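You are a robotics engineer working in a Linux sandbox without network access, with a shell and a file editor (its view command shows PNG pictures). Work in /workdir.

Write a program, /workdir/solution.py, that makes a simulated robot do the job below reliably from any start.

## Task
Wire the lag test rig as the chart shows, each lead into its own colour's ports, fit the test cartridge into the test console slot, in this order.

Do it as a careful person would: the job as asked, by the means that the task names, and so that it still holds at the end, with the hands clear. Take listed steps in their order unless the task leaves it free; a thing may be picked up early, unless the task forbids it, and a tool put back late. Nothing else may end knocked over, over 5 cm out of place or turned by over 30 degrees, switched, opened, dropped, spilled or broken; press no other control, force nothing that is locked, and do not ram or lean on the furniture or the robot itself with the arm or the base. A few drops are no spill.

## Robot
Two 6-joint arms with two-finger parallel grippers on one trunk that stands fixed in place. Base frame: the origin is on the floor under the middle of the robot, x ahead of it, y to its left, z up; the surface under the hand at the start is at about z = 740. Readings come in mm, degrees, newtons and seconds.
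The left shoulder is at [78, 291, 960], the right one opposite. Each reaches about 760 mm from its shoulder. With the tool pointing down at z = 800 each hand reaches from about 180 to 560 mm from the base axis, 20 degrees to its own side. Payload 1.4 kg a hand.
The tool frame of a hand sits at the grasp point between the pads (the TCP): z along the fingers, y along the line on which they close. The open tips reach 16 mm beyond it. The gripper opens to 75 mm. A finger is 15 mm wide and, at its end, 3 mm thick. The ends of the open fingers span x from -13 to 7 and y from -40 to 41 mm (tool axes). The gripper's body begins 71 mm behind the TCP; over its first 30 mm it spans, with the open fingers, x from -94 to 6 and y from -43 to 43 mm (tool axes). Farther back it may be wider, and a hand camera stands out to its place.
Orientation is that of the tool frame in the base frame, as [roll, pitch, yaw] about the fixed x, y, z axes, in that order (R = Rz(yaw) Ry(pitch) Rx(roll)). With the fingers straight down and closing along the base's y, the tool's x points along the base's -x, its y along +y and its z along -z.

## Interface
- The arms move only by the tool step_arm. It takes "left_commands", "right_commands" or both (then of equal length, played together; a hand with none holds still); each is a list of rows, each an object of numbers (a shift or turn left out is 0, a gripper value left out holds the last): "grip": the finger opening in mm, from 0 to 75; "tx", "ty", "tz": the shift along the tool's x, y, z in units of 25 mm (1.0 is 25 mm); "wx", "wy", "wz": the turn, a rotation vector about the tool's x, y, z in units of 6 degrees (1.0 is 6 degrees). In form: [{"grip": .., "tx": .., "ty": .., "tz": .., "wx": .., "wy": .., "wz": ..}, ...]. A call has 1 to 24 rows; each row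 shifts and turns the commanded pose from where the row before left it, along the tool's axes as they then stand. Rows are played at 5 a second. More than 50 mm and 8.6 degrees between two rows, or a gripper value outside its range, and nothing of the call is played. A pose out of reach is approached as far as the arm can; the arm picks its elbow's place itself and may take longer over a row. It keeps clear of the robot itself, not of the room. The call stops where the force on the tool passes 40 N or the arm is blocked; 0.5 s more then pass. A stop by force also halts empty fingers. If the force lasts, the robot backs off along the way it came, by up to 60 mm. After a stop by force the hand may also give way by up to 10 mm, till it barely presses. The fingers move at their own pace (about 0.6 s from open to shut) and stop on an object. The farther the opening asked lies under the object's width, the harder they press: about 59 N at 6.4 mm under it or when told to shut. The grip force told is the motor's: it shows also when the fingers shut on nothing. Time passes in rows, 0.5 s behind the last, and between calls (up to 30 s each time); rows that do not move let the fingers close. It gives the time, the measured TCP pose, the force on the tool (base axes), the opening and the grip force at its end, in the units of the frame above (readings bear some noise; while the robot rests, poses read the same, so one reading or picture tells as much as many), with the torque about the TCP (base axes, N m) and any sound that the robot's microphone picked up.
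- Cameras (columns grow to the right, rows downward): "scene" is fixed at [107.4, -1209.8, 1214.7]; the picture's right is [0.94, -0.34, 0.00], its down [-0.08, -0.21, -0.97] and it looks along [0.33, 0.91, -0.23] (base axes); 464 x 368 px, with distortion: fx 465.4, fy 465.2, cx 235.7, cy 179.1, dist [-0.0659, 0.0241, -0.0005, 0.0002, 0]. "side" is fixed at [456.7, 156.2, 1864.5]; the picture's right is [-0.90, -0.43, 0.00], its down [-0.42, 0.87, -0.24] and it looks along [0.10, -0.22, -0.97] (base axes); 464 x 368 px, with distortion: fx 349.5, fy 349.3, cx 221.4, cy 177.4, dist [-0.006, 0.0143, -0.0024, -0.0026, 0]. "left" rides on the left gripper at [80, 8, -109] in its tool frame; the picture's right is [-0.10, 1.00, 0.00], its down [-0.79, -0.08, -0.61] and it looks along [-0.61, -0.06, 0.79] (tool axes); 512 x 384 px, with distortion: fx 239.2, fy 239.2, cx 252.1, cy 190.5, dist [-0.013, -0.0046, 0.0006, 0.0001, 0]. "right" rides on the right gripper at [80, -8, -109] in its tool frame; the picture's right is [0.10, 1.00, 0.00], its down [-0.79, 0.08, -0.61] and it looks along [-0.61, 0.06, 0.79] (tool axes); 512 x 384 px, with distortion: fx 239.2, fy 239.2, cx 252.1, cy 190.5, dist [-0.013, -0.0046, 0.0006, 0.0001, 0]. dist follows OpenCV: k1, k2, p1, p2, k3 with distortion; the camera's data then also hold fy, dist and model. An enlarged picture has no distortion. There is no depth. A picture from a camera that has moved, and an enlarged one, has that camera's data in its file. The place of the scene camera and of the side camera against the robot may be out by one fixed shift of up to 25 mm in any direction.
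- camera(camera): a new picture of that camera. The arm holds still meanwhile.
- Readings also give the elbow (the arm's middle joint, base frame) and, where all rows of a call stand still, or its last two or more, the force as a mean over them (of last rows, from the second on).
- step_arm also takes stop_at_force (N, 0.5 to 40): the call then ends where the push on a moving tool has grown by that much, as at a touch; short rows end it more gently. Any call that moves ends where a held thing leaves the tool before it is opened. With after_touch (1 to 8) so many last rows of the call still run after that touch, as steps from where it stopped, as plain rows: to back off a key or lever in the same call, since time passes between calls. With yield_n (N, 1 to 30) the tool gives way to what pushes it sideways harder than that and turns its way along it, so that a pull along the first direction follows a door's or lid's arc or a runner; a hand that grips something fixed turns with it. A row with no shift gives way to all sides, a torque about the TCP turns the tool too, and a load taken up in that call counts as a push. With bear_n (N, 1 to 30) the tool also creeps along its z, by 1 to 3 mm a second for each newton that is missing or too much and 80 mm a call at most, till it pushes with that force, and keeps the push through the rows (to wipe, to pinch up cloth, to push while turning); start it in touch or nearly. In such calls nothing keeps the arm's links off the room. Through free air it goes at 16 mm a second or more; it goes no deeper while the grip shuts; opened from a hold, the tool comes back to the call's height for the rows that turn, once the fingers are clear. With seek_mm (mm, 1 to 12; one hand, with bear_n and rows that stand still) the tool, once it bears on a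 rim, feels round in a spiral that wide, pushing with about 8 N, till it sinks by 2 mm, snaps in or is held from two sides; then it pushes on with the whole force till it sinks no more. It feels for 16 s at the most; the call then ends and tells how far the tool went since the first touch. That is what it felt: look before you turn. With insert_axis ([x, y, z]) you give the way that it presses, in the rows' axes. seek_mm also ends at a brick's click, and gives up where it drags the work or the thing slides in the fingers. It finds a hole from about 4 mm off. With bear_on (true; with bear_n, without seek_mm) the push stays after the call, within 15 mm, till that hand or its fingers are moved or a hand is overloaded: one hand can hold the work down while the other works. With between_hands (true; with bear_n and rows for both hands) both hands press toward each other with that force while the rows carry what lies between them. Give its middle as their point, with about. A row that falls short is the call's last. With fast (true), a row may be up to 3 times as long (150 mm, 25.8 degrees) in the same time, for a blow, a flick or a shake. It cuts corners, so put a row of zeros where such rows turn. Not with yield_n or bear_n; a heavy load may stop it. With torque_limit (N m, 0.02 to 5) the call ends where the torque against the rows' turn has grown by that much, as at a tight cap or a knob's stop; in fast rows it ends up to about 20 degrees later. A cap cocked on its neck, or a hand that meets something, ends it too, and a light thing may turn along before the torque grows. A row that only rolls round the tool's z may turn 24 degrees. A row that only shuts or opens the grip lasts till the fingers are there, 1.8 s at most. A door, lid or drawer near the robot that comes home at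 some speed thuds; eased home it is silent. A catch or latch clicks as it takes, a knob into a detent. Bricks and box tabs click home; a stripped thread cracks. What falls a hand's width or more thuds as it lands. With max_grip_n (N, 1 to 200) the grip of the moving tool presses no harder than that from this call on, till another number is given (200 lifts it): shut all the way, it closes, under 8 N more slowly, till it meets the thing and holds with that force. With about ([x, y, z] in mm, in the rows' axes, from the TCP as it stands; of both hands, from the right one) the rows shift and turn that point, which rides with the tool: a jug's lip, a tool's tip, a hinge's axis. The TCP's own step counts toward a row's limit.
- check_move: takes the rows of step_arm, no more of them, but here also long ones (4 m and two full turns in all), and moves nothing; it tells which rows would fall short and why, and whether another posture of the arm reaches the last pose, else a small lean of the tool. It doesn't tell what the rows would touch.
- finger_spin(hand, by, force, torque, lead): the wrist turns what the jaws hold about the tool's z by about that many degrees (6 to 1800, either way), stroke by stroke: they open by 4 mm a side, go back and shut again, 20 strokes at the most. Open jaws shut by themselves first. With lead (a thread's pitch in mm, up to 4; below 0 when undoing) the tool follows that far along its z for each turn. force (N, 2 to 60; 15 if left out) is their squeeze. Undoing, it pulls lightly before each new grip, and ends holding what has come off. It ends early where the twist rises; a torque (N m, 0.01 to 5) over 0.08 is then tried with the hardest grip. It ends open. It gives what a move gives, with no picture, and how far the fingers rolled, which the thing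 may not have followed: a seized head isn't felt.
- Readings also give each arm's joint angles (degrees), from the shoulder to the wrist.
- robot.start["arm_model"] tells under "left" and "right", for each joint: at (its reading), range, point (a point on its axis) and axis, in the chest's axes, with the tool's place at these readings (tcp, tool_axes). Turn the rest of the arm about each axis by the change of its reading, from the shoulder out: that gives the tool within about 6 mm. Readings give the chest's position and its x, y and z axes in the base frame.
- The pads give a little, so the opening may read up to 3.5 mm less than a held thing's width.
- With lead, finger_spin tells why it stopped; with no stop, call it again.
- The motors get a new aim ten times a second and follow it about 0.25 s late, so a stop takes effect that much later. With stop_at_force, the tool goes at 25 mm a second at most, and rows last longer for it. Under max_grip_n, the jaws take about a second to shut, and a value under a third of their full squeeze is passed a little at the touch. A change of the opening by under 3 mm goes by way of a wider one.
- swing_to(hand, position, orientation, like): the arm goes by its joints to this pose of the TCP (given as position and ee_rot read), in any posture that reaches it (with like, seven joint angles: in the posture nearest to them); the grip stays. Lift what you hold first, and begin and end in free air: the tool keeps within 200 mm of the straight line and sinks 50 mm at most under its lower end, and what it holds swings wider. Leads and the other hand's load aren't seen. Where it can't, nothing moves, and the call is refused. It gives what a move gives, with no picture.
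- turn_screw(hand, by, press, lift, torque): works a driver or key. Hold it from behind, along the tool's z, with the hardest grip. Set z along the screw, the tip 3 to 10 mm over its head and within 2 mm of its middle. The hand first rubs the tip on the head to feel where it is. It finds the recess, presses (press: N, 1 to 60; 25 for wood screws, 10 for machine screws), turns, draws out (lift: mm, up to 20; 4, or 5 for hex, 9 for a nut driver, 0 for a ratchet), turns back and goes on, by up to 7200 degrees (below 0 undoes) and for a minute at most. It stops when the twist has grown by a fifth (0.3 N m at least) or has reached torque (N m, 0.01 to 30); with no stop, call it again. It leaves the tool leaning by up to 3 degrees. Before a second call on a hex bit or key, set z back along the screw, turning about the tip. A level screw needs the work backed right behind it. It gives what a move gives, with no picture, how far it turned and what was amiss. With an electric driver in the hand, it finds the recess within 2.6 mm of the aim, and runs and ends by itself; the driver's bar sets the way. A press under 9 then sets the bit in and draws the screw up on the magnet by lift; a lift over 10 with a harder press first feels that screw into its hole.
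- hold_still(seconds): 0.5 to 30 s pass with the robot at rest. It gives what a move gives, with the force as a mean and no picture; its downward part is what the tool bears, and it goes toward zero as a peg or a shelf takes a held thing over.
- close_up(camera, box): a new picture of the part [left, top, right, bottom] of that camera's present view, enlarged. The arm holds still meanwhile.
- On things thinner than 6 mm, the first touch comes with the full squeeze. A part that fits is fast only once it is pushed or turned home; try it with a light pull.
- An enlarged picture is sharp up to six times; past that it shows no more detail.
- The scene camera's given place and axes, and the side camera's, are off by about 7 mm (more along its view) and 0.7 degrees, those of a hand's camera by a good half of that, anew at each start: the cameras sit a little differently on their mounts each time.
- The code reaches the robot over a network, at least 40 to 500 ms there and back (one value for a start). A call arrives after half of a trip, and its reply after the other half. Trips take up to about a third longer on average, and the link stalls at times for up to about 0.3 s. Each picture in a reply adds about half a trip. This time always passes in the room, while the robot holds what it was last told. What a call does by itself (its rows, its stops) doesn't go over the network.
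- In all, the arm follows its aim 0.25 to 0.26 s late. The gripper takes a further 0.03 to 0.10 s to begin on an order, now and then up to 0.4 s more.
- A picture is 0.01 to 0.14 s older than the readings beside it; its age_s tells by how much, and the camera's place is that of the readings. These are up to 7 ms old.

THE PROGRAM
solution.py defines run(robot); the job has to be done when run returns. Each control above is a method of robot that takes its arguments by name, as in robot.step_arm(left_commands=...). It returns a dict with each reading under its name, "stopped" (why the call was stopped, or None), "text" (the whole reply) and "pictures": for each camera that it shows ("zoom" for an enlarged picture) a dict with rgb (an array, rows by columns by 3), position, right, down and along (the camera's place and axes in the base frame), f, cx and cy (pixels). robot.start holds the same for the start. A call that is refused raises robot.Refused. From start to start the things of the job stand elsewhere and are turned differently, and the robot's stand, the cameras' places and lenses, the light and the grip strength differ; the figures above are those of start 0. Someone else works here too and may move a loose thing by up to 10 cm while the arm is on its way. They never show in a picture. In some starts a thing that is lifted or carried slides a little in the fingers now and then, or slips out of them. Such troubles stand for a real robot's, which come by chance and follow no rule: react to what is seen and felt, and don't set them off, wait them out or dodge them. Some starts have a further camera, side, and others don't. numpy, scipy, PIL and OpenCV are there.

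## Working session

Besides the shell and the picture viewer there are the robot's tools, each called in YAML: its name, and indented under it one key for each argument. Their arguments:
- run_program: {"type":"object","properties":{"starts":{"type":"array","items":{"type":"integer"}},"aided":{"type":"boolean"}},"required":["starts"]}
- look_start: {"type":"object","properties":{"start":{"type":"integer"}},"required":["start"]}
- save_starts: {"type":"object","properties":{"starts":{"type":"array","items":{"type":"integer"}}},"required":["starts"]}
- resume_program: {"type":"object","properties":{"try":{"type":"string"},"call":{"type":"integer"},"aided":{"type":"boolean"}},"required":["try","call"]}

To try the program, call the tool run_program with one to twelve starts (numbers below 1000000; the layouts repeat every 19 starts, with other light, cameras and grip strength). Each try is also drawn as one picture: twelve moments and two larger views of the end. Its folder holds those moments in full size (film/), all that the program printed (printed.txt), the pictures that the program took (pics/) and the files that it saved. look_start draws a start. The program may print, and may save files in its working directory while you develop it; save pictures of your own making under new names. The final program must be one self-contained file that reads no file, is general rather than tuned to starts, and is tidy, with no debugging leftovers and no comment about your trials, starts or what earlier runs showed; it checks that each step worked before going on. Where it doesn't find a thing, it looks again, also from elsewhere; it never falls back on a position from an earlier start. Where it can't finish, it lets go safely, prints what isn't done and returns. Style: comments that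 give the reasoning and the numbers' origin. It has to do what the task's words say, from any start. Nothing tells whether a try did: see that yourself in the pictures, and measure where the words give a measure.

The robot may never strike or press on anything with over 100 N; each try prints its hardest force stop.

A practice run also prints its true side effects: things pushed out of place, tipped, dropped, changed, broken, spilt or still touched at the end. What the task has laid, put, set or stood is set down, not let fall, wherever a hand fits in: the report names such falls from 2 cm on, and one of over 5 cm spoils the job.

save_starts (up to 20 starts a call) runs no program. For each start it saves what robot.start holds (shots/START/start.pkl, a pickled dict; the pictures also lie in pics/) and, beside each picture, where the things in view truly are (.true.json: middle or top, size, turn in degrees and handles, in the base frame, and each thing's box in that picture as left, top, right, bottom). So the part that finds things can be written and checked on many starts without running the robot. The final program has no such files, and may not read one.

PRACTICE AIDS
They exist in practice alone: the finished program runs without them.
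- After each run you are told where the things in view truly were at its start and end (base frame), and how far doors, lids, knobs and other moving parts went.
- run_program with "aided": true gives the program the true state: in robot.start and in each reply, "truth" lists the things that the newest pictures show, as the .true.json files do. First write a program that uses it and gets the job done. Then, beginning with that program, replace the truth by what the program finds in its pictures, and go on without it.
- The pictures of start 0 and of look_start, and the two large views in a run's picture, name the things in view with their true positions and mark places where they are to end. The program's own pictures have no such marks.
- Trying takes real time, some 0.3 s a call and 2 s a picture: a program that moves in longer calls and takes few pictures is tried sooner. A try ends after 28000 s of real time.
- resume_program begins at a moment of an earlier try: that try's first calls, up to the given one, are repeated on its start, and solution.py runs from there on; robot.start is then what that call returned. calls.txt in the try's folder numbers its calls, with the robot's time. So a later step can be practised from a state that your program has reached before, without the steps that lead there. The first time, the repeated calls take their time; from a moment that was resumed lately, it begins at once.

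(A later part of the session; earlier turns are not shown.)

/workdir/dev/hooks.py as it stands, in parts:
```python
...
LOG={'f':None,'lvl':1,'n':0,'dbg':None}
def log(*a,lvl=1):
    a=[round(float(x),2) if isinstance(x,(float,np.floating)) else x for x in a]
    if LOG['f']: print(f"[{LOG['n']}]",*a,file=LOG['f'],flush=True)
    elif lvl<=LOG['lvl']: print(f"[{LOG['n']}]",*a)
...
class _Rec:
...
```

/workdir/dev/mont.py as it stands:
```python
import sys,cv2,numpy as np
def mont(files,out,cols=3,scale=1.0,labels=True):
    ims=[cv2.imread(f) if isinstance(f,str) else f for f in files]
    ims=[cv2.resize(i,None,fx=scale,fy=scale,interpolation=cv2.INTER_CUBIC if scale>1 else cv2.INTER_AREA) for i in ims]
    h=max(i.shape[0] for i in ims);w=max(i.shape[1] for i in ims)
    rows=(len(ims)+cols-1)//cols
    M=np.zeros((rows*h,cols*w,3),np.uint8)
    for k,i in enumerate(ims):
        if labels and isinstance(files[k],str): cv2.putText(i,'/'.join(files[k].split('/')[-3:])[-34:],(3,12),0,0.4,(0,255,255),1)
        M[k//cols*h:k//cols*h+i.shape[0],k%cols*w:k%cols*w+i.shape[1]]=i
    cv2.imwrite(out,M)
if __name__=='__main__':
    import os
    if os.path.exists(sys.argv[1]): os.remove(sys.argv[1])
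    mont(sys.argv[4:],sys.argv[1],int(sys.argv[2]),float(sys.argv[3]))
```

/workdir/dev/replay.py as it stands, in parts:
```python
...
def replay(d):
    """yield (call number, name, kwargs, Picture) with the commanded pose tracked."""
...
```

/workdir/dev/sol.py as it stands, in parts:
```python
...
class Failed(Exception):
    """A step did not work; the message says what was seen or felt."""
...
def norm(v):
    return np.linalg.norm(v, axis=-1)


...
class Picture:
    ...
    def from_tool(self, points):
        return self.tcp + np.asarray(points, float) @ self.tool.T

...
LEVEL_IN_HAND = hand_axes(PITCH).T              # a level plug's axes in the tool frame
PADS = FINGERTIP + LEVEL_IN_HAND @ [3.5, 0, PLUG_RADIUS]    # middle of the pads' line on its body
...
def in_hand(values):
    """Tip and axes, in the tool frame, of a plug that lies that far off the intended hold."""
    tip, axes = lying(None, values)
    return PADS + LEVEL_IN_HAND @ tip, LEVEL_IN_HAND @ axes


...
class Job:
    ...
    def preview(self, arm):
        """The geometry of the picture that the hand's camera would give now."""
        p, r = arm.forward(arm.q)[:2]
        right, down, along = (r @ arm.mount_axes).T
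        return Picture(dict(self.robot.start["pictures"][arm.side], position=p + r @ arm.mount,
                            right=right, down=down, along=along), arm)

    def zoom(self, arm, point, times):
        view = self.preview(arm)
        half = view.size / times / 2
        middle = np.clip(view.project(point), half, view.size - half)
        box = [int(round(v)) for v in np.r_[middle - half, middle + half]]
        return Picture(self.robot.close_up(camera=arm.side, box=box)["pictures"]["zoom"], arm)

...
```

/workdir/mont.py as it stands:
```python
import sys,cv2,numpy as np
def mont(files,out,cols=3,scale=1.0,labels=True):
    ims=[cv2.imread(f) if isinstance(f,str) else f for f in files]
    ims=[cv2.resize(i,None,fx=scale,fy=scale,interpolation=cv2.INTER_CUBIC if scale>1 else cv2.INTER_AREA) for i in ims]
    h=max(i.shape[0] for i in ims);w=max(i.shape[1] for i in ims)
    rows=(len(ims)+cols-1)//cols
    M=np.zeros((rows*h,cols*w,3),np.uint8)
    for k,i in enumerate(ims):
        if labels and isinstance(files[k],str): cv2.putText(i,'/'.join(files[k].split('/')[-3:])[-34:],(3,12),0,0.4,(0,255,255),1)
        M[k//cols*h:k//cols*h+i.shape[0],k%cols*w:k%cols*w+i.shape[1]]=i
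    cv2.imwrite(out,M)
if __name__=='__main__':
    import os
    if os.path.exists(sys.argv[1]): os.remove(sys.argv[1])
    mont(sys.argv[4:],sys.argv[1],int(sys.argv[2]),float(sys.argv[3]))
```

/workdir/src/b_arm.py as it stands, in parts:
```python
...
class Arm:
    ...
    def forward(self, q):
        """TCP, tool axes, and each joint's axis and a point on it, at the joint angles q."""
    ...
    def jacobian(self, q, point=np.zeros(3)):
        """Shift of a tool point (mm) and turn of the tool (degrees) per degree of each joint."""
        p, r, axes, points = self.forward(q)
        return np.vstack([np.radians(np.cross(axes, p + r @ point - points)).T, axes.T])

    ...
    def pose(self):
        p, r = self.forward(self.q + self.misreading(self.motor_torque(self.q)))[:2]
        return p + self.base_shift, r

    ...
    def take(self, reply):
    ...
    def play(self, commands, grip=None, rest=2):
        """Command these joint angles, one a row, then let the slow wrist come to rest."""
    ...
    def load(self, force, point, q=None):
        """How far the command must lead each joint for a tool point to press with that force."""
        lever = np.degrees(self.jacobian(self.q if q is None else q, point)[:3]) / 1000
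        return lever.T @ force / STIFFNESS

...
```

```bash
cd /workdir && cat src/e_edges.py src/f_plug.py src/m_job.py; cat build.py dev/hooks.py
```

```text
# ------------------------------------------------------------------- fitting shapes to outlines
def outline(picture, pieces, spacing=4.0):
    """Points along the outline of convex pieces (corner points), every few pixels.

    Returns the points, the outline's outward normals in the picture, and the piece of each.
    """
    pixels = [picture.project(piece).astype(np.float32) for piece in pieces]
    hulls = [cv2.convexHull(flat, returnPoints=False).ravel() for flat in pixels]
    points, normals, owners = [], [], []
    for k, (piece, flat, hull) in enumerate(zip(pieces, pixels, hulls)):
        loop = np.r_[hull, hull[0]]
        run = np.r_[0, np.cumsum(norm(np.diff(flat[loop], axis=0)))]
        at = np.arange(0, run[-1], spacing)

        def along(values, places):
            return np.stack([np.interp(places % run[-1], run, v) for v in values[loop].T], -1)

        normal = unit(along(flat, at + 1) - along(flat, at - 1))[:, ::-1] * [1, -1]
        outside = along(flat, at) + 1.5 * normal
        free = np.ones(len(at), bool)
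        for other in set(range(len(pieces))) - {k}:
            corners = pixels[other][hulls[other]]
            outward = (np.roll(corners, -1, 0) - corners)[:, ::-1] * [1, -1]
            free &= (outside @ outward.T > (corners * outward).sum(1)).any(1)
        points.append(along(piece, at)[free])
        normals.append(normal[free])
        owners.append(np.full(free.sum(), k))
    return np.vstack(points), np.vstack(normals), np.concatenate(owners)


def edge_offsets(picture, pixels, normals, reach, clear):
    """Along each normal: offset of the likeliest edge within reach, its contrast, and if seen."""
    steps = np.arange(-np.ceil(reach) - 2, np.ceil(reach) + 2.1, 0.5)
    across = normals[:, ::-1] * [1, -1]
    lines = pixels[:, None] + steps[:, None] * normals[:, None]
    # Square roots, so that an edge between two dark things counts too.
    profile = np.sqrt(sum(picture.sample(lines + k * across[:, None]) for k in (-1.3, 0, 1.3)) / 3)
    change = norm(profile[:, 4:] - profile[:, :-4])
    steps = steps[2:-2]
    crest = (change[:, 1:-1] >= change[:, :-2]) & (change[:, 1:-1] >= change[:, 2:])
    best = 1 + (crest * np.tanh(change[:, 1:-1] / 3) * np.exp(-(steps[1:-1] / reach) ** 2)).argmax(1)
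    before, top, after = (change[np.arange(len(best)), best + k] for k in (-1, 0, 1))
    fine = np.clip((after - before) / np.maximum(2 * top - before - after, 1e-3), -1, 1) / 4
    seen = picture.sample(pixels[:, None] + [[-2], [2]] * normals[:, None], clear).min(1) > 0.99
    return steps[best] + fine, top, seen


class Fit:
    """A shape's parameters moved till its edges lie on those of one or more pictures.

    place(picture, values) gives the shape's (origin, axes); edges(picture, origin, axes) gives
    points, normals and part numbers; views are (picture, mask) pairs; spread says how well the
    start values are known, and reach (mm) how far off the edges may be at first.
    """

    def __init__(self, views, place, edges, start, spread, reach):
        values, spread = np.array(start, float), np.array(spread, float)
        for narrowing in (1, 0.7, 0.5, 0.3, 0.15, 0, 0):
            rows = []
            for picture, clear in views:
                origin, axes = place(picture, values)
                points, normals, parts = edges(picture, origin, axes)
                pixels, own = picture.project(points), (points - origin) @ axes
                width = max(2.0, narrowing * reach * picture.scale(origin))
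                offset, contrast, seen = edge_offsets(picture, pixels, normals, width, clear)
                slopes = []
                for change in 0.01 * np.eye(len(values)):
                    origin, axes = place(picture, values + change)
                    slopes.append(100 * ((picture.project(origin + own @ axes.T) - pixels) * normals).sum(1))
                rows.append(np.c_[offset, contrast, np.full(len(seen), width), parts,
                                  np.transpose(slopes)][seen])
                drawn = (pixels + offset[:, None] * normals)[seen]  # DEV
            rows = np.vstack(rows)
            (offset, contrast, width, parts), slopes = rows[:, :4].T, rows[:, 4:]
            step = np.zeros(len(values))
            for softness in (1, 0.6, 0.4, 0.3, 0.3):
                weight = np.tanh(contrast) ** 2 / (1 + ((offset - slopes @ step) / (softness * width)) ** 2) ** 2
                weight = weight / width         # neighbouring points err alike: each counts less
                normal = slopes.T * weight @ slopes + np.diag(spread ** -2)
                step = np.linalg.solve(normal, slopes.T @ (weight * offset) + (start - values) / spread ** 2)
            values = values + step
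        self.values, self.parts = values, parts
        self.doubt = np.sqrt(np.diag(np.linalg.inv(normal)))
        self.good = (abs(offset - slopes @ step) < 1.3) & (contrast > 0.45)
        dbg("fit", views, [p.project(edges(p, *place(p, values))[0]) for p, _ in views], drawn, self)  # DEV

    def share(self, *parts):
        """The share of those parts' outline in view (all, if none is named) that lies on an edge."""
        mine = np.isin(self.parts, parts or self.parts)
        return self.good[mine].sum() / max(mine.sum(), 6)


# ---------------------------------------------------------------------------------------- plugs
# A plug as (distance behind the pin's tip, radius): pin, gold collar, body, strain relief.
PIN, COLLAR, BODY, RELIEF = range(4)
PIN_LENGTH, PLUG_RADIUS = 14.0, 5.8
PLUG = [[(0, 0.3), (0.55, 1.05), (1.8, 1.63), (14, 1.63)],
        [(14, 4.1), (17.7, 4.1)],
        [(17.7, 5.1), (18.8, 5.8), (37.4, 5.8), (41.5, 4.57)],
        [(41.5, 4.0), (51.4, 2.76)]]
CIRCLE = np.array([[0, np.cos(a), np.sin(a)] for a in np.radians(np.arange(0, 360, 10))])
PLUG_PIECES = [np.vstack([radius * CIRCLE - back * X for back, radius in part]) for part in PLUG]
# The fingers' front edges slope by 41 degrees. Raised by this pitch, and holding the body this far
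# behind the pin's tip, they pass a casing's upper edge by 4 mm when the plug is home.
PITCH, HOLD_AT = 28.0, 31.0
FINGERTIP = np.array([5.2, 0, 14.7])
LEVEL_IN_HAND = hand_axes(PITCH).T              # a level plug's axes in the tool frame
PADS = FINGERTIP + LEVEL_IN_HAND @ [3.5, 0, PLUG_RADIUS]    # middle of the pads' line on its body


def plug_axes(yaw, rise=0.0):
    return rot(yaw * Z) @ rot(-rise * Y)


def plug_pieces(tip, axes):
    return [tip + piece @ axes.T for piece in PLUG_PIECES]


def plug_outline(picture, tip, axes):
    return outline(picture, plug_pieces(tip, axes), 3.0)


def lying(_, values):
    """Tip and axes of a plug from: the place where it is to be held (3), heading, rise."""
    axes = plug_axes(*values[3:])
    return values[:3] + HOLD_AT * axes[:, 0], axes


def in_hand(values):
    """Tip and axes, in the tool frame, of a plug that lies that far off the intended hold."""
    tip, axes = lying(None, values)
    return PADS + LEVEL_IN_HAND @ tip, LEVEL_IN_HAND @ axes


def held(picture, values):
    tip, axes = in_hand(values)
    return picture.from_tool(tip), picture.tool @ axes


# -------------------------------------------------------------------------------------- the job
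class Job:
    def __init__(self, robot):
        self.robot = robot
        self.left, self.right = Arm(robot, "left"), Arm(robot, "right")
        self.rig = Rig([self.left, self.right])
        for arm in self.rig.arms:
            self.rig.learn_bench_colour(Picture(robot.start["pictures"][arm.side], arm))

    # ---- looking
    def look(self, arm):
        return Picture(self.robot.camera(camera=arm.side)["pictures"][arm.side], arm)

    def preview(self, arm):
        """The geometry of the picture that the hand's camera would give now."""
        p, r = arm.forward(arm.q)[:2]
        right, down, along = (r @ arm.mount_axes).T
        return Picture(dict(self.robot.start["pictures"][arm.side], position=p + r @ arm.mount,
                            right=right, down=down, along=along), arm)

    def zoom(self, arm, point, times):
        view = self.preview(arm)
        half = view.size / times / 2
        middle = np.clip(view.project(point), half, view.size - half)
        box = [int(round(v)) for v in np.r_[middle - half, middle + half]]
        return Picture(self.robot.close_up(camera=arm.side, box=box)["pictures"]["zoom"], arm)

    def park(self, arm):
        """Up, then straight ahead of its own shoulder: clear of the other arm and of the shelves."""
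        p, r = arm.pose()
        arm.move((np.array([min(p[0], 440), p[1], max(p[2], 900)]), r),
                 (np.array([280, arm.points[0][1] - 15 * arm.sign, 980]), hand_axes(5)), step=45)

    def middle(self, arm):
        """The middle, along the rig, of the seven ports on that arm's side."""
        return -320 + 177 * arm.sign

    def survey(self, arm):
        """Calibrate the arm by looking at the rings in various postures."""
        rig = self.rig
        for x, y, z in [(380, 170, 880), (400, 70, 870), (350, 220, 890), (440, 140, 880)]:
            arm.move((np.array([x, 20 + arm.sign * y, z], float), hand_axes(32)), grip=4, step=45, rest=3)
            picture = self.look(arm)
            seen = rig.sight(picture, search=True)
            log("first", arm.side, seen, rig.pose)  # DEV
            if len(seen) >= 5:
                break
        else:
            raise Failed(f"the {arm.side} camera does not find the rig's ports")
        # Before the fronts, outward from the middle, above the bench, pitch, heading outward.
        for x, y, z, pitch, yaw in [(120, -100, 130, 20, 25), (90, -160, 100, 30, -10),
                                    (190, -40, 200, 15, 0), (90, 60, 120, 22, 10),
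                                    (110, 110, 130, 32, -30), (170, 50, 120, 25, -55)]:
            arm.move((rig.world([-x, self.middle(arm) + arm.sign * y, z]),
                      hand_axes(pitch, arm.sign * yaw)), step=45, rest=3)
            seen = rig.sight(self.look(arm), search=True)
            log("survey", arm.side, seen, rig.pose)  # DEV
        self.see_fingers(arm)

    def see_fingers(self, arm):
        """Fix the camera's place on the hand by the fingertips, seen against the bench."""
        def place(picture, values):
            return picture.from_tool(values[:3]), picture.tool @ rot(values[3] * Z)

        def edges(picture, origin, axes):
            pieces = [origin + piece @ axes.T for piece in finger_pieces(picture.gap, FINGER[:2])]
            points, normals, parts = outline(picture, pieces, 3.0)
            near_tip = (points - origin) @ axes[:, 2] > -9
            return points[near_tip], normals[near_tip], parts[near_tip]

        for y in (0, -60, 60):
            arm.move((self.rig.world([-190, self.middle(arm) + y, 150]), hand_axes(5)), grip=44, step=45, rest=4)
            picture = self.zoom(arm, self.preview(arm).from_tool(5 * Z), 5)
            view = [(picture, np.ones(picture.rgb.shape[:2], np.float32))]
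            fit = max((Fit(view, place, edges, [x, y, 0, 0], [3, 3, 3, 1], 2)
                       for x in (-3, 0, 3) for y in (-2, 0, 2)), key=Fit.share)
            log("fingers", fit.values, fit.share())  # DEV
            if fit.share() > 0.7:
                origin, axes = place(picture, fit.values)
                corners = box_corners((5, -22, -10), (5, 22, 14))[:4]
                self.rig.add(picture, corners, picture.project(origin + corners @ axes.T), 1.0, True)
                log("errors", arm.errors, self.rig.pose)  # DEV
                return
        raise Failed(f"the {arm.side} camera does not make out the fingers")


import glob,sys,re
final='--final' in sys.argv
extra=[a for a in sys.argv[1:] if a.endswith('.py')]
src=''.join(open(f).read() for f in sorted(glob.glob('/workdir/src/*.py')))
if final:
    src=''.join(l for l in src.splitlines(True) if not l.rstrip().endswith('# DEV')).rstrip()+'\n'
else:
    src+='\n'+open('/workdir/dev/hooks.py').read()
    for f in extra: src+='\n'+open(f).read()
    open('/workdir/dev/sol.py','w').write(src)
open('/workdir/solution.py','w').write(src)
import pickle as _pickle, time as _time, traceback as _tb
np.set_printoptions(precision=2,suppress=True,linewidth=220)
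cv2.setNumThreads(1)
LOG={'f':None,'lvl':1,'n':0,'dbg':None}
def log(*a,lvl=1):
    a=[round(float(x),2) if isinstance(x,(float,np.floating)) else x for x in a]
    if LOG['f']: print(f"[{LOG['n']}]",*a,file=LOG['f'],flush=True)
    elif lvl<=LOG['lvl']: print(f"[{LOG['n']}]",*a)
def dbg(name,*a):
    if LOG['dbg']: LOG['dbg'](name,*a)
class _Rec:
    def __init__(s,robot):
        s.r=robot; s.start=robot.start; s.Refused=robot.Refused; s.f=open('log.pkl','wb'); s.last=robot.start
        _pickle.dump(('start',{},robot.start,None),s.f); LOG['f']=open('log.txt','w')
    def __getattr__(s,n):
        def f(**k):
            r=getattr(s.r,n)(**k); s.last=r; LOG['n']+=1
            _pickle.dump((n,k,r,None),s.f); s.f.flush()
            for key in r:
                if 'sound' in key.lower() or 'heard' in key.lower(): log('SOUND',key,r[key])
            return r
        return f
if 'run' in globals():
    _run=run
    def run(robot):
        t=_time.time()
        try: _run(_Rec(robot))
        finally: log('END real',_time.time()-t,'cpu',_time.process_time())
```

```bash
cd /workdir && cat dev/exp3.py dev/replay.py dev/util.py dev/show.py
```

```text
def put(arm,point,target,R): return (target-R@point,R)
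def st(j,arm,tag,pt):
    p,r=arm.pose();L=r@LEVEL_IN_HAND
    log(tag,'pt',j.rig.local(p+r@pt),'rv',rotvec(L),'gap',arm.gap,'F',arm.force,arm.reply[arm.side+'_grip_force'],'lead',arm.q_command-arm.q,[l for l in arm.reply['text'].split('\n') if not l.startswith(('t:','left_','right_','chest','left joints','right joints'))])
def one(j,arm,T,index,mode):
    rig=j.rig;yaw=T['yaw']+90;c=np.r_[T['centre'][:2],rig.bench+5.8]-5*level(yaw)
    R=hand_axes(PITCH,yaw)
    arm.move(put(arm,PADS,c+90*Z,R),put(arm,PADS,c+30*Z-10*level(yaw),R),grip=20,rest=3)
    pic=j.zoom(arm,c,5);view=[(pic,pic.clear(1))]
    fit=max((Fit(view,lying,plug_outline,np.r_[c+[x,y,0],yaw,0],[6,6,1.5,6,3],3) for x in(-8,-4,0,4) for y in(-5,0,5)),key=Fit.share)
    log('lying',fit.values-np.r_[c,yaw,0],fit.share())
    c=np.r_[fit.values[:2],rig.bench+5.8];yaw=fit.values[3];R=hand_axes(PITCH,yaw)
    arm.move(put(arm,PADS,c+16*Z,R),step=10);arm.settle(PADS,c+15*Z,R,1.0,np.diag([1,1,.3]))
    arm.move(put(arm,PADS,c-1.0*Z,R),step=5,rest=3);st(j,arm,'down',PADS);log('aim',rig.local(c))
    pic=j.zoom(arm,c,6);fit=Fit([(pic,pic.clear(.5))],held,plug_outline,np.zeros(5),[4,3,2,4,4],3);log('between',fit.values,fit.share())
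    arm.grip(0);st(j,arm,'closed',PADS)
    arm.move(put(arm,PADS,c+35*Z,R),step=12);st(j,arm,'lifted',PADS)
    hold=np.zeros(5);port=rig.port(index);ax=rig.axes[:,0]
    def see():
        nonlocal hold
        pic=j.zoom(arm,j.preview(arm).from_tool(PADS+LEVEL_IN_HAND@[14,0,0]),6);pic.gap=11.6
        fit=Fit([(pic,pic.clear(.4))],held,plug_outline,hold,[4,.7,3,2,8],2.5);hold=fit.values
        tip,A=held(pic,hold);seen=rig.sight(pic,plug_pieces(tip,A));tip,A=held(pic,hold)
        log('held',hold,fit.doubt,fit.share(),fit.share(PIN),'rings',seen,'tip',(tip-port)@rig.axes,'wob',tip-(lambda p,r:p+r@in_hand(hold)[0])(*arm.pose()))
        return tip,A
    see();pt,A=in_hand(hold);R=rig.axes@A.T
    arm.move(put(arm,pt,port-50*ax+12*Z,R),put(arm,pt,port-20*ax,R),step=20,rest=1)
    arm.move(put(arm,pt,port-7*ax-3*Z,R),step=6,rest=3)
    for attempt in range(3):
      for k in range(5):
        tip,A=see();pt,A=in_hand(hold);R=rig.axes@A.T;p,r=arm.pose();bias=tip-p-r@pt
        L=arm.jacobian(arm.q,pt)[:3,3];u=-unit(L);W=np.eye(3)-0.85*np.outer(u,u);goal=port+1.3*ax-7*u
        log('miss',W@(goal-tip))
        if norm(W@(goal-tip))<0.65:break
        arm.settle(pt,goal-bias,R,0.5,W,8)
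      q0=arm.q.copy();d=np.zeros(6);d[3]=-(((port-tip)@u+4.5)/norm(L)+1.3)
      arm.play([q0+d*s for s in(.4,.6,.8,1)],rest=2);st(j,arm,'swing',pt);tip,A=see()
      if (tip-port)@ax>1.3:break
      arm.play([q0-d*.3],rest=2)
    F=0
    for k in range(12):
        dq=np.linalg.solve(arm.jacobian(arm.q,pt),np.r_[ax,0,0,0]);p,r=arm.pose();before=(p+r@pt-port)@ax
        lead=np.where(dq>0,arm.lag[1],arm.lag[0])*np.clip(abs(dq)*15/0.3,0,1)
        arm.play([arm.q+dq*3+lead+arm.load(F*ax,pt)],rest=2);st(j,arm,f'F{F}',pt)
        p,r=arm.pose()
        if (p+r@pt-port)@ax-before<1.5:
            if F>=12:break
            F+=3
    see()
    arm.play([arm.q+arm.load(F*ax*s,pt) for s in(.6,.3,0)],rest=2);st(j,arm,'relaxed',pt);see()
    if mode:
        q0=arm.q.copy()
        for F in (2,4,6,8,10,12):
            arm.play([q0+arm.load(-F*ax,pt)],rest=3);st(j,arm,f'pull{F}',pt)
            if norm(arm.q-q0)>4:break
    arm.grip(20);p,r=arm.pose();j.zoom(arm,port,5)
    arm.move((p+[-12,0,30],r),(p+[-30,0,70],r),step=15);j.zoom(arm,port,4)
def run(robot):
    robot=_Rec(robot);j=Job(robot);rig=j.rig
    truth=[t for t in robot.start['truth'] if 'plug' in t['name']]
    j.park(j.right);arm=j.left;j.survey(arm)
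    Y_=sorted([t for t in truth if t['name']=='yellow plug'],key=lambda t:-t['centre'][1])
    for T,index,mode in((Y_[0],0,0),([t for t in truth if t['name']=='blue plug'][0],5,1)):
        try: one(j,arm,T,index,mode)
        except Failed as e:
            log(e);print(e);arm.grip(20);p,r=arm.pose();arm.move((p+[-20,0,70],r))
from util import *
class R: pass
def replay(d):
    """yield (call number, name, kwargs, Picture) with the commanded pose tracked."""
    L=load(f'/workdir/runs/{d}/log.pkl');r=R();r.start=L[0][2];j=Job(r);pics=[]
    for n,(name,k,rep,_) in enumerate(L):
        if name=='step_arm':
            for a in j.rig.arms:
                rows=k.get(a.side+'_commands')
                if rows:
                    p,A=a.command
                    for w in rows:
                        p=p+A@[25*w.get(x,0) for x in('tx','ty','tz')];A=A@rot([6*w.get(x,0) for x in('wx','wy','wz')])
                    a.take(rep);a.command=(p,A);q=a.inverse(p,A,a.q)
                    if rep['stopped'] or q is None: q=a.q;a.command=a.forward(q)[:2]
                    a.q_command=q
        elif name in('camera','close_up') and k['camera'] in('left','right'):
            a=getattr(j,k['camera']);p=Picture(list(rep['pictures'].values())[0],a);p.n=n;p.kind=name;pics.append(p)
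    j.L=L
    return j,pics
def calibrated(d):
    j,pics=replay(d);j.rig.pose,j.left.errors,j.right.errors=pickle.load(open(f'/workdir/tmp/cal_{d}.pkl','rb'))
    for p in pics:p.place()
    return j,pics
RUNS=['008_start%d'%k for k in(1,2,7,15,18)]+['007_start%d'%k for k in(8,11,16)]
import sys; sys.path.insert(0,'/workdir/dev')
from sol import *
import sol,pickle,glob
from lib0 import load
from mont import mont
def draw(pic,*sets,scale=1.5,crop=None,gamma=0.8):
    im=(255*(pic.rgb/255)**gamma).astype(np.uint8)[...,::-1];o=np.zeros(2)
    if crop is not None:
        c,s=crop;o=np.clip(np.array(c)-s/2,0,np.maximum(pic.size-s,0)).astype(int);im=im[o[1]:o[1]+s,o[0]:o[0]+s]
    im=cv2.resize(im,None,fx=scale,fy=scale,interpolation=cv2.INTER_CUBIC)
    for pts,col in zip(sets,[(255,0,255),(0,255,0),(255,255,0),(0,0,255)]):
        for u in (np.array(pts).reshape(-1,2)-o+.5)*scale-.5:
            u=np.round(u).astype(int)
            if 0<=u[0]<im.shape[1] and 0<=u[1]<im.shape[0]: im[u[1],u[0]]=col;im[u[1],u[0]-1]=col
    return im
"""show.py RUN cols scale calls... : pictures of those calls (a-b ranges)"""
import sys,cv2,numpy as np
from lib0 import load
import pickle
d,cols,sc=sys.argv[1],int(sys.argv[2]),float(sys.argv[3]);want=set()
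for a in sys.argv[4:]:
    a=list(map(int,a.split('-')));want|=set(range(a[0],a[-1]+1))
ims=[];f=open(f'/workdir/runs/{d}/log.pkl','rb')
for n in range(max(want)+1):
    try:e=pickle.load(f)
    except EOFError:break
    if n in want:
        for p in e[2].get('pictures',{}).values():
            im=cv2.resize((255*(np.asarray(p['rgb'])[...,::-1]/255)**.75).astype(np.uint8),(int(512*sc),int(384*sc)),interpolation=cv2.INTER_AREA)
            cv2.putText(im,str(n),(3,14),0,.5,(0,255,255));ims.append(im)
ims+=[ims[0]*0]*(-len(ims)%cols)
cv2.imwrite('/workdir/tmp/a.png',np.vstack([np.hstack(ims[i:i+cols]) for i in range(0,len(ims),cols)]))
```

```bash
cd /workdir; ls runs; python3 mont.py tmp/a.png 2 1.6 start0/pics/000_scene.png start0/pics/000_side.png start0/pics/000_left.png start0/pics/000_right.png
```

```text
002_start0
003_start0
004_start0
004_start11
004_start8
005_start0
006_start0
007_start0
007_start11
007_start16
007_start8
008_start1
008_start12
008_start15
008_start18
008_start2
008_start7
009_start0
009_start3
010_start0
010_start3
011_start0
011_start3
```

View /workdir/tmp/a.png

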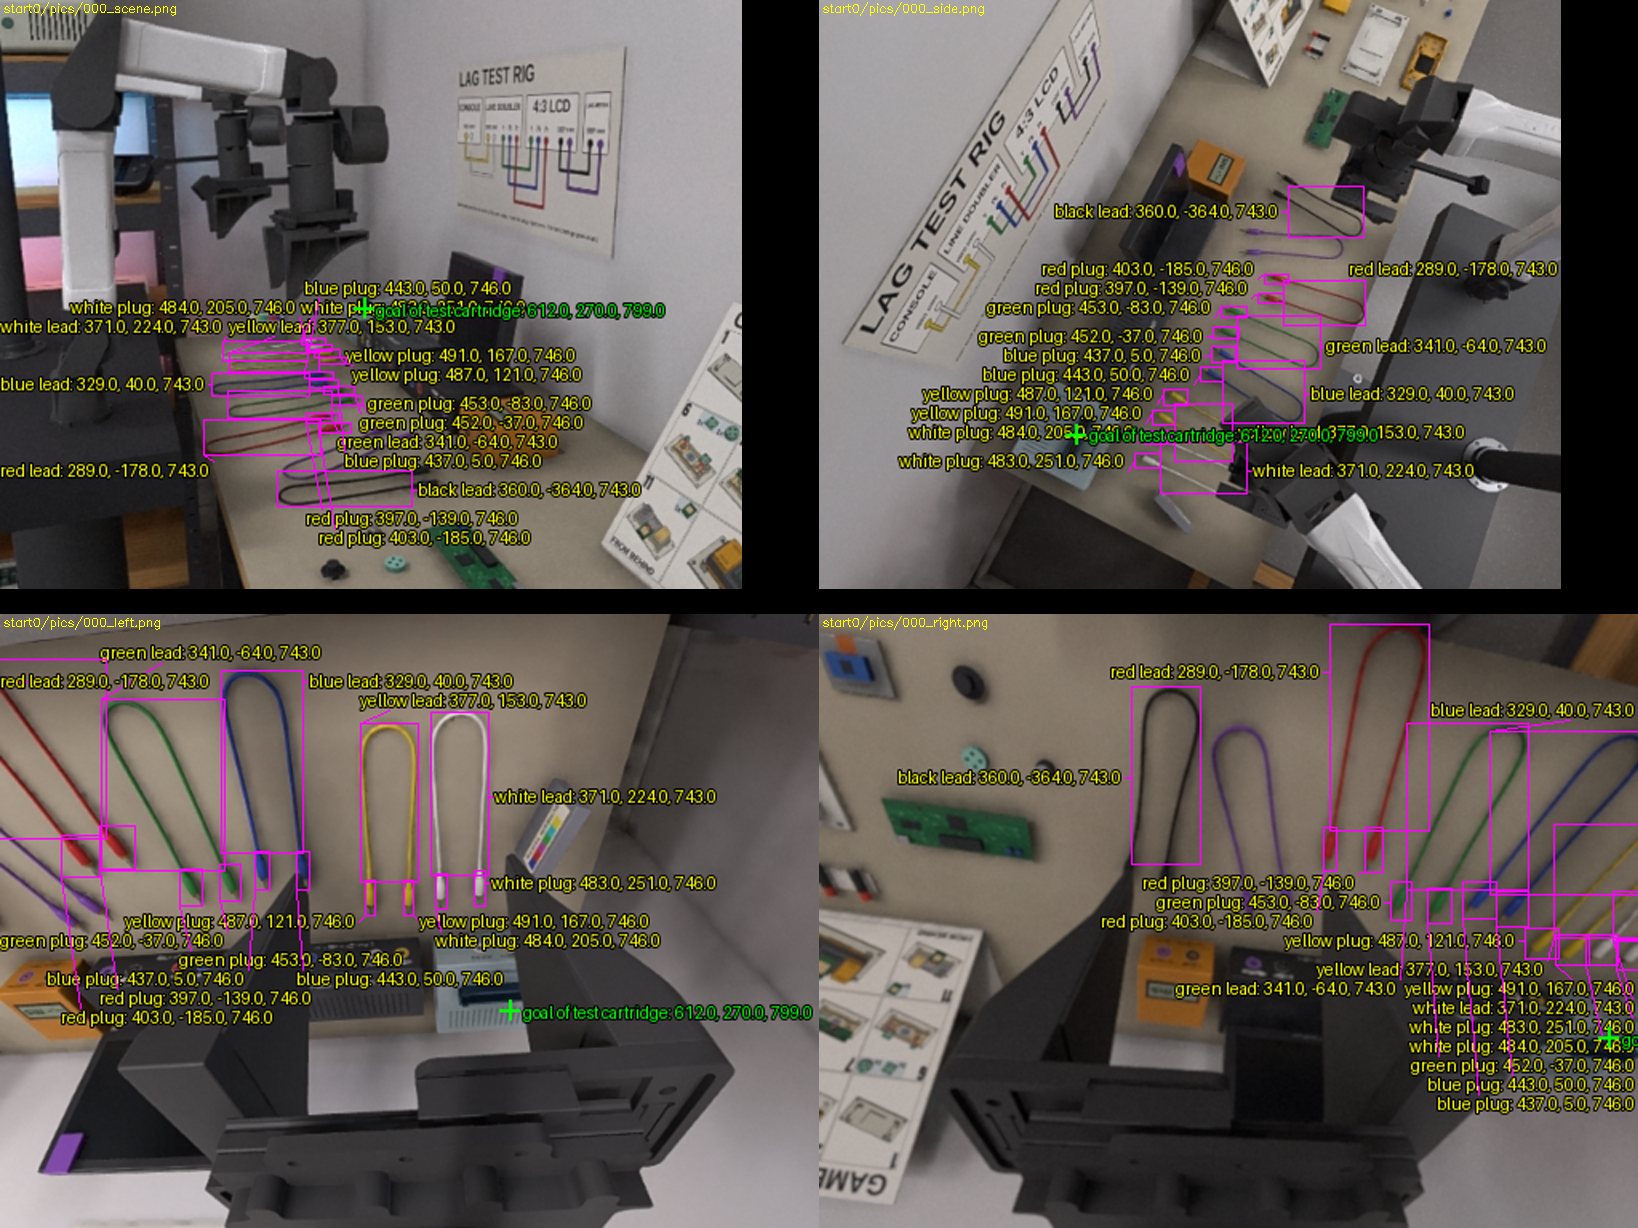

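```bash
cd /workdir && for d in runs/011_start0 runs/011_start3; do echo $d; grep -E "swing|\] F[0-9]|relaxed|pull|STOP" $d/log.txt | cut -c1-220; done; tail -3 runs/011_start0/calls.txt; head -5 runs/011_start0/calls.txt
```

```text
runs/011_start0
[38] swing pt [ 0.63  0.93 28.22] rv [-0.27 -1.63  1.76] gap 9.9 F [1.1 0.2 0.1] 59.6 lead [ 0.1   0.06  0.02 -2.22  0.05  0.  ] []
[56] swing pt [-0.39 -1.16 26.89] rv [ 0.2  -1.77  0.62] gap 9.9 F [-1.1 -0.3 -0.2] 59.1 lead [ 0.04  0.06 -0.01 -2.44  0.09 -0.01] []
[68] swing pt [ 0.91 -1.37 27.88] rv [ 0.37 -1.71  0.52] gap 9.9 F [-0.6  0.5  0.8] 58.5 lead [-0.05  0.07 -0.07 -2.    0.01 -0.06] []
[71] F0 pt [-3.88  0.16 25.16] rv [ 0.42 -0.15  0.66] gap 9.9 F [-7.9 -0.6  1.4] 59.1 lead [-0.01  1.1  -0.89  0.79 -0.06 -0.1 ] []
[72] F0 pt [-0.95  0.27 27.24] rv [ 0.39 -0.23  0.69] gap 9.9 F [-8.  -0.2  2.2] 58.8 lead [-0.02  1.21 -0.59  0.29 -0.02 -0.1 ] []
[73] F0 pt [ 0.79  0.08 27.42] rv [0.41 0.02 0.67] gap 9.9 F [-8.8 -0.1  1.3] 58.8 lead [-0.05  1.01 -0.56  0.13 -0.04 -0.09] []
[74] F0 pt [ 0.89  0.16 27.68] rv [0.42 0.33 0.68] gap 9.9 F [-9.2 -0.7  1.3] 58.7 lead [-0.05  1.26 -0.99  0.23 -0.04 -0.09] []
[75] F3 pt [ 2.96  1.51 28.4 ] rv [0.49 0.12 0.85] gap 9.9 F [-10.6  -0.2   1.2] 59.5 lead [-0.01  0.84 -1.92 -3.19 -0.01 -0.11] []
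[76] F3 pt [ 3.81  0.64 28.45] rv [0.47 0.06 0.75] gap 9.9 F [-10.2  -0.6   1. ] 58.4 lead [-0.1   0.88 -2.15 -3.28  0.08 -0.11] []
[77] F6 pt [ 4.87 -0.02 28.57] rv [ 0.47 -0.16  0.68] gap 9.9 F [-8.9 -0.4  1.2] 59.2 lead [-0.17  0.53 -3.12 -7.08  0.17 -0.12] []
[78] F9 pt [ 8.04  0.26 28.24] rv [ 0.53 -0.84  0.73] gap 9.9 F [-12.7   0.    0.3] 58.8 lead [ -0.16  -0.08  -3.96 -10.58   0.21  -0.15] []
[79] F9 pt [ 8.75  0.17 28.29] rv [ 0.51 -0.97  0.72] gap 9.9 F [-13.7   0.1   1.5] 58.2 lead [ -0.16   0.1   -3.98 -11.35   0.3   -0.14] []
[80] F12 pt [ 9.69 -0.02 28.19] rv [ 0.49 -1.15  0.71] gap 9.9 F [-17.4  -0.2   1.5] 59.0 lead [ -0.2   -0.32  -4.79 -15.29   0.42  -0.16] []
[82] relaxed pt [ 9.45 -1.   28.35] rv [ 0.55 -1.12  0.59] gap 9.9 F [-2.7  0.   2.1] 59.1 lead [-0.15  0.06 -0.19 -0.54  0.03 -0.03] []
[112] swing pt [  -0.79 -250.81   26.95] rv [ 1.26 -2.89  1.71] gap 9.9 F [-1.7  0.1  0.9] 58.8 lead [ 0.03 -0.01  0.09 -2.75  0.01 -0.09] []
[150] swing pt [  -0.59 -252.9    27.18] rv [ 0.84 -2.91  1.31] gap 9.9 F [-1.8  0.   2.2] 58.9 lead [-0.02  0.02  0.   -2.18  0.06 -0.03] []
[154] swing pt [  -0.52 -252.82   27.19] rv [ 0.86 -2.88  1.33] gap 9.9 F [-2.6  1.4  1.3] 59.3 lead [-0.01  0.01  0.03 -2.19  0.06 -0.03] []
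[157] F0 pt [  -6.6  -249.58   21.62] rv [ 2.05 -1.1   1.33] gap 9.9 F [-9.9  4.7  1.3] 59.6 lead [-0.51  1.1  -0.77  0.56 -0.52 -0.72] []
[158] F3 pt [  -1.38 -250.37   24.72] rv [ 1.59 -1.54  1.54] gap 9.9 F [-12.8   5.4   1.8] 59.4 lead [-0.85  1.19 -1.18 -2.85  0.97 -0.73] []
[159] F3 pt [  -1.19 -250.22   24.74] rv [ 1.84 -1.1   1.56] gap 9.9 F [-15.    6.7   1.3] 59.3 lead [-1.11  1.09 -1.3  -3.83  0.96 -0.73] []
[160] F6 pt [  -0.95 -250.31   24.79] rv [ 2.19 -0.72  1.25] gap 9.9 F [-18.4   6.1   2.3] 58.8 lead [-1.66  0.77 -2.   -7.2   2.41 -0.44] []
[161] F9 pt [  -0.93 -250.1    24.44] rv [ 2.46 -0.32  1.09] gap 9.9 F [-21.5   6.7   1.7] 59.5 lead [ -2.2    0.44  -2.75 -10.73   3.9   -0.56] []
[162] F12 pt [  -0.55 -250.18   24.21] rv [ 2.68 -0.    0.91] gap 9.9 F [-26.2   7.2   1.6] 59.0 lead [ -2.76   0.08  -3.38 -14.25   5.37  -0.58] []
[164] relaxed pt [  -0.84 -249.65   25.02] rv [2.78 0.08 0.64] gap 9.9 F [-4.8  1.1 -0.4] 58.9 lead [-0.19  0.26 -0.3  -0.55  0.34  0.15] []
[166] pull2 pt [  -7.05 -246.79   22.28] rv [3.29 1.6  0.52] gap 9.9 F [-1.6  0.9  1. ] 58.8 lead [ 0.14  0.3   0.32  0.85 -0.48  0.03] []
[167] pull4 pt [ -16.86 -245.31   18.61] rv [ 3.59  3.94 -0.08] gap 9.9 F [ 2.5 -0.8  0.4] 58.8 lead [ 0.42  0.57  0.64  1.21 -0.43  0.15] []
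runs/011_start3
[66] swing pt [-0.49 -0.75 26.56] rv [-0.18 -2.39 -0.37] gap 9.8 F [-0.7  0.6  0.3] 55.3 lead [-0.03  0.03 -0.   -2.45 -0.07 -0.08] []
[70] swing pt [-0.49 -0.32 26.66] rv [-0.21 -2.41 -0.33] gap 9.8 F [-1.3 -0.8  1. ] 54.9 lead [ 0.   -0.    0.08 -2.46 -0.05 -0.07] []
[74] swing pt [-0.66 -0.73 26.62] rv [-0.19 -2.42 -0.38] gap 9.8 F [-0.9 -0.1  1. ] 55.0 lead [-0.01  0.02 -0.01 -2.4  -0.05 -0.09] []
[77] F0 pt [-2.74 -1.29 24.35] rv [-0.33 -1.35 -0.47] gap 9.8 F [-8.5  0.1  2.5] 54.8 lead [ 0.15  1.36 -1.14  0.73  0.21  0.28] []
[78] F0 pt [-0.81 -0.76 23.53] rv [-0.32 -1.07 -0.43] gap 9.8 F [-8.8 -0.9  1.7] 55.0 lead [ 0.29  1.25 -0.94  0.18  0.16  0.28] []
[79] F0 pt [-0.93 -0.97 21.68] rv [-0.37 -0.65 -0.45] gap 9.8 F [-8.4 -0.5  2. ] 55.3 lead [ 0.28  1.38 -1.41  0.36  0.19  0.27] []
[80] F3 pt [-0.82 -0.95 21.54] rv [-0.38 -0.29 -0.44] gap 9.8 F [-11.9   0.5   2.1] 54.9 lead [ 0.35  1.2  -2.22 -3.75 -0.02  0.26] []
[81] F6 pt [-0.28 -0.81 21.54] rv [-0.36 -0.18 -0.42] gap 9.8 F [-16.5   0.2   2.4] 55.7 lead [ 0.43  0.84 -3.27 -7.44 -0.24  0.25] []
[82] F9 pt [-0.31 -1.25 21.49] rv [-0.33  0.01 -0.47] gap 9.8 F [-20.   -0.3   1.2] 55.3 lead [  0.45   0.49  -4.2  -11.55  -0.46   0.25] []
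[83] F12 pt [-0.16 -1.21 21.43] rv [-0.32  0.06 -0.46] gap 9.8 F [-23.2   0.9   2.7] 54.7 lead [  0.57   0.09  -5.16 -15.4   -0.64   0.23] []
[85] relaxed pt [-0.68 -1.23 21.21] rv [-0.33  0.19 -0.42] gap 9.8 F [0.4 0.  0.5] 54.7 lead [ 0.07 -0.   -0.04 -0.76 -0.19 -0.08] []
[117] swing pt [  -0.75 -251.96   27.52] rv [ 0.59 -1.72  0.23] gap 9.8 F [-2.7  1.6  1.7] 55.2 lead [ 0.02 -0.02  0.06 -2.58  0.03 -0.1 ] []
[132] swing pt [  -0.17 -252.56   27.73] rv [ 0.58 -1.8   0.43] gap 9.8 F [-0.9  0.   0.2] 55.0 lead [-0.03  0.02 -0.02 -2.4  -0.02 -0.13] []
[147] swing pt [  -0.95 -250.32   26.59] rv [ 0.93 -1.68  0.67] gap 9.8 F [ 0.5 -0.9  0.5] 55.3 lead [ 0.04 -0.    0.03 -2.93 -0.04 -0.07] []
[150] F0 pt [  -1.26 -250.32   26.42] rv [ 1.22 -1.35  0.63] gap 9.8 F [-9.4  4.1  1.2] 54.9 lead [-0.42  1.46 -1.12  0.69 -0.67 -0.65] []
[151] F0 pt [  -1.03 -250.26   24.86] rv [ 1.27 -1.08  0.55] gap 9.8 F [-10.3   4.4   0.5] 55.2 lead [-0.58  1.37 -1.31  0.5  -0.55 -0.65] []
[152] F3 pt [  -0.77 -250.34   24.87] rv [ 1.52 -0.64  0.45] gap 9.8 F [-13.9   5.3   2.6] 55.4 lead [-1.06  1.03 -1.53 -3.73  0.44 -0.65] []
[153] F6 pt [  -0.49 -250.25   25.04] rv [ 1.74 -0.53  0.18] gap 9.8 F [-16.8   4.2   1.4] 54.9 lead [-1.52  0.9  -2.78 -6.75  1.66 -0.46] []
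[154] F9 pt [  -0.3  -249.73   24.83] rv [ 1.72 -0.44  0.27] gap 9.8 F [-20.6   3.8   2.5] 54.7 lead [ -1.92   0.6   -3.71 -10.18   2.92  -0.76] []
[155] F12 pt [  -0.35 -249.61   24.67] rv [ 1.98 -0.17  0.17] gap 9.8 F [-24.4   4.9   1.3] 54.8 lead [ -2.45   0.08  -3.98 -14.36   3.99  -0.66] []
[157] relaxed pt [  -0.97 -250.08   24.88] rv [ 1.99 -0.09 -0.06] gap 9.8 F [-1.  -0.9  0.4] 55.5 lead [-0.26  0.01 -0.06 -0.66  0.21  0.04] []
[159] pull2 pt [  -8.38 -248.25   21.92] rv [ 2.59  1.58 -0.28] gap 9.8 F [ 1.2  0.2 -0.3] 54.7 lead [ 0.01  0.23  0.46  0.55 -0.53 -0.  ] []
[160] pull4 pt [ -17.71 -245.45   18.37] rv [ 3.17  3.81 -0.53] gap 9.8 F [ 2.4 -0.2  0.8] 55.7 lead [ 0.19  0.46  0.93  0.77 -0.78  0.  ] []
169 210.8 s close_up
170 213.3 s step_arm
171 213.6 s close_up
1 1.7 s step_arm
2 4.7 s step_arm
3 4.9 s camera
4 8.2 s step_arm
5 8.5 s camera
```

```bash
cd /workdir && cat >> dev/hooks.py <<'EOF'

class _P(_pickle.Pickler):
    def persistent_id(s,o):
        if isinstance(o,type) and globals().get(o.__name__) is o and o.__module__==Failed.__module__: return o.__name__
        if isinstance(o,_Rec): return 'robot'
        if isinstance(o,np.ndarray) and o.size>150000: return 'big'
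def ckpt(*state):
    if LOG['f']:
        with open(f"ck_{LOG['n']}.pkl",'wb') as f: _P(f).dump(state)
        log('CKPT')
def restore(robot,path):
    class U(_pickle.Unpickler):
        def persistent_load(s,k): return robot if k=='robot' else None if k=='big' else globals()[k]
    d=path.rsplit('/',1)[0]
    if robot is not None: robot.start=_pickle.load(open(d+'/log.pkl','rb'))[2] if 'arm_model' not in robot.start or 'left' not in robot.start.get('pictures',{}) else robot.start
    return U(open(path,'rb')).load()
EOF
cat > dev/mk80.py <<'EOF'
from replay import *
import replay as rp
L=load('/workdir/runs/011_start0/log.pkl')[:81]
rp.load=lambda f:L
j,p=replay('x');a=j.left
pickle.dump((L[0][2],a.command,a.q_command,L[80][2]),open('/workdir/tmp/s80.pkl','wb'));print(a.q_command-a.q)
EOF
cd dev && python3 mk80.py && cd .. && cat > dev/exp5.py <<'EOF'
def run(robot):
    robot=_Rec(robot);print(robot.start.keys())
    robot.start,c,qc,rep=_pickle.load(open('/workdir/tmp/s80.pkl','rb'))
    j=Job(robot);arm=j.left;arm.take(rep);arm.command=c;arm.q_command=qc
    pt=in_hand(np.zeros(5))[0];p,r=arm.pose();p0=p+r@pt
    def st(tag):
        p,r=arm.pose()
        log(tag,p+r@pt-p0,'F',arm.force,'lead',arm.q_command-arm.q,norm(arm.command[0]-arm.forward(arm.q)[0]),[l for l in arm.reply['text'].split('\n') if not l.startswith(('t:','left_','right_','chest','left joints','right joints'))])
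    def see():
        j.zoom(arm,j.preview(arm).from_tool(PADS+LEVEL_IN_HAND@[14,0,0]),6)
        log([(t['centre'],t['yaw']) for t in robot.last.get('truth',[]) if t['name']=='yellow plug'])
    see()
    try:
        for F in (12,12,13,14,15,16,17,18,19,20):
            dq=np.linalg.solve(arm.jacobian(arm.q,pt),np.r_[X,0,0,0]);lead=np.where(dq>0,arm.lag[1],arm.lag[0])*np.clip(abs(dq)*15/0.3,0,1)
            q=arm.q+dq*3+lead+arm.load(F*X,pt)
            arm.play([q+[0,.8,0,0,0,0],q+[0,0,-.8,0,0,0],q],rest=3);st(f'F{F}')
            if F%2==0:see()
    except Failed as e: st(str(e));see()
    p,r=arm.pose()
    rep=robot.step_arm(left_commands=[{'tx':0}]*5,bear_n=25,seek_mm=2,insert_axis=[float(v) for v in r.T@X]);arm.take(rep);st('seek');see()
    arm.take(robot.step_arm(left_commands=[{'tx':0}]*5));st('after');see()
EOF
python3 build.py dev/exp5.py
```

```text
[ -0.2   -0.32  -4.79 -15.29   0.42  -0.16]
```

resume_program:
  try: "011_start0"
  call: 80
  aided: true

```text
start 0: the program ran to its end; ended at 149 s after 21 calls; force stops 0; side effects: rig yellow lead a is still touched; picture: runs/012_start0/film.png
truly, at the start (base frame, mm): yellow lead middle [377.0, 153.0, 743.0]; yellow plug middle [491.0, 167.0, 746.0], turned -95.0 degrees; yellow plug middle [487.0, 121.0, 746.0], turned -95.0 degrees; white lead middle [371.0, 224.0, 743.0]; white plug middle [483.0, 251.0, 746.0], turned -88.0 degrees; white plug middle [484.0, 205.0, 746.0], turned -88.0 degrees; green lead middle [341.0, -64.0, 743.0]; green plug middle [452.0, -37.0, 746.0], turned -88.0 degrees; green plug middle [453.0, -83.0, 746.0], turned -88.0 degrees; blue lead middle [329.0, 40.0, 743.0]; blue plug middle [443.0, 50.0, 746.0], turned -96.0 degrees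; blue plug middle [437.0, 5.0, 746.0], turned -96.0 degrees; red lead middle [289.0, -178.0, 743.0]; red plug middle [397.0, -139.0, 746.0], turned -82.0 degrees; red plug middle [403.0, -185.0, 746.0], turned -82.0 degrees; black lead middle [360.0, -364.0, 743.0]
truly, at the end (base frame, mm): yellow lead middle [420.0, 241.0, 753.0]; yellow plug middle [548.0, 288.0, 771.0], turned -89.0 degrees; yellow plug middle [488.0, 123.0, 746.0], turned -130.0 degrees; white lead middle [371.0, 224.0, 743.0]; white plug middle [483.0, 251.0, 746.0], turned -88.0 degrees; white plug middle [484.0, 205.0, 746.0], turned -88.0 degrees; green lead middle [341.0, -64.0, 743.0]; green plug middle [452.0, -37.0, 746.0], turned -88.0 degrees; green plug middle [453.0, -83.0, 746.0], turned -88.0 degrees; blue lead middle [329.0, 40.0, 743.0]; blue plug middle [443.0, 50.0, 746.0], turned -96.0 degrees; blue plug middle [437.0, 5.0, 746.0], turned -96.0 degrees; red lead middle [289.0, -178.0, 743.0]; red plug middle [397.0, -139.0, 746.0], turned -82.0 degrees; red plug middle [403.0, -185.0, 746.0], turned -82.0 degrees; black lead middle [360.0, -364.0, 743.0]
dict_keys(['stopped', 'text', 't', 'left_position', 'left_ee_rot', 'left_wrist_force', 'left_mean force', 'left_wrist_torque', 'left_finger_gap', 'left_grip_force', 'left_joint angles', 'left_elbow', 'right_position', 'right_ee_rot', 'right_wrist_force', 'right_mean force', 'right_wrist_torque', 'right_finger_gap', 'right_grip_force', 'right_joint angles', 'right_elbow', "left joints allow a turn about the tool's z of", 'chest position', 'chest axes', 'truth', 'pictures', 'arm_model'])
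```

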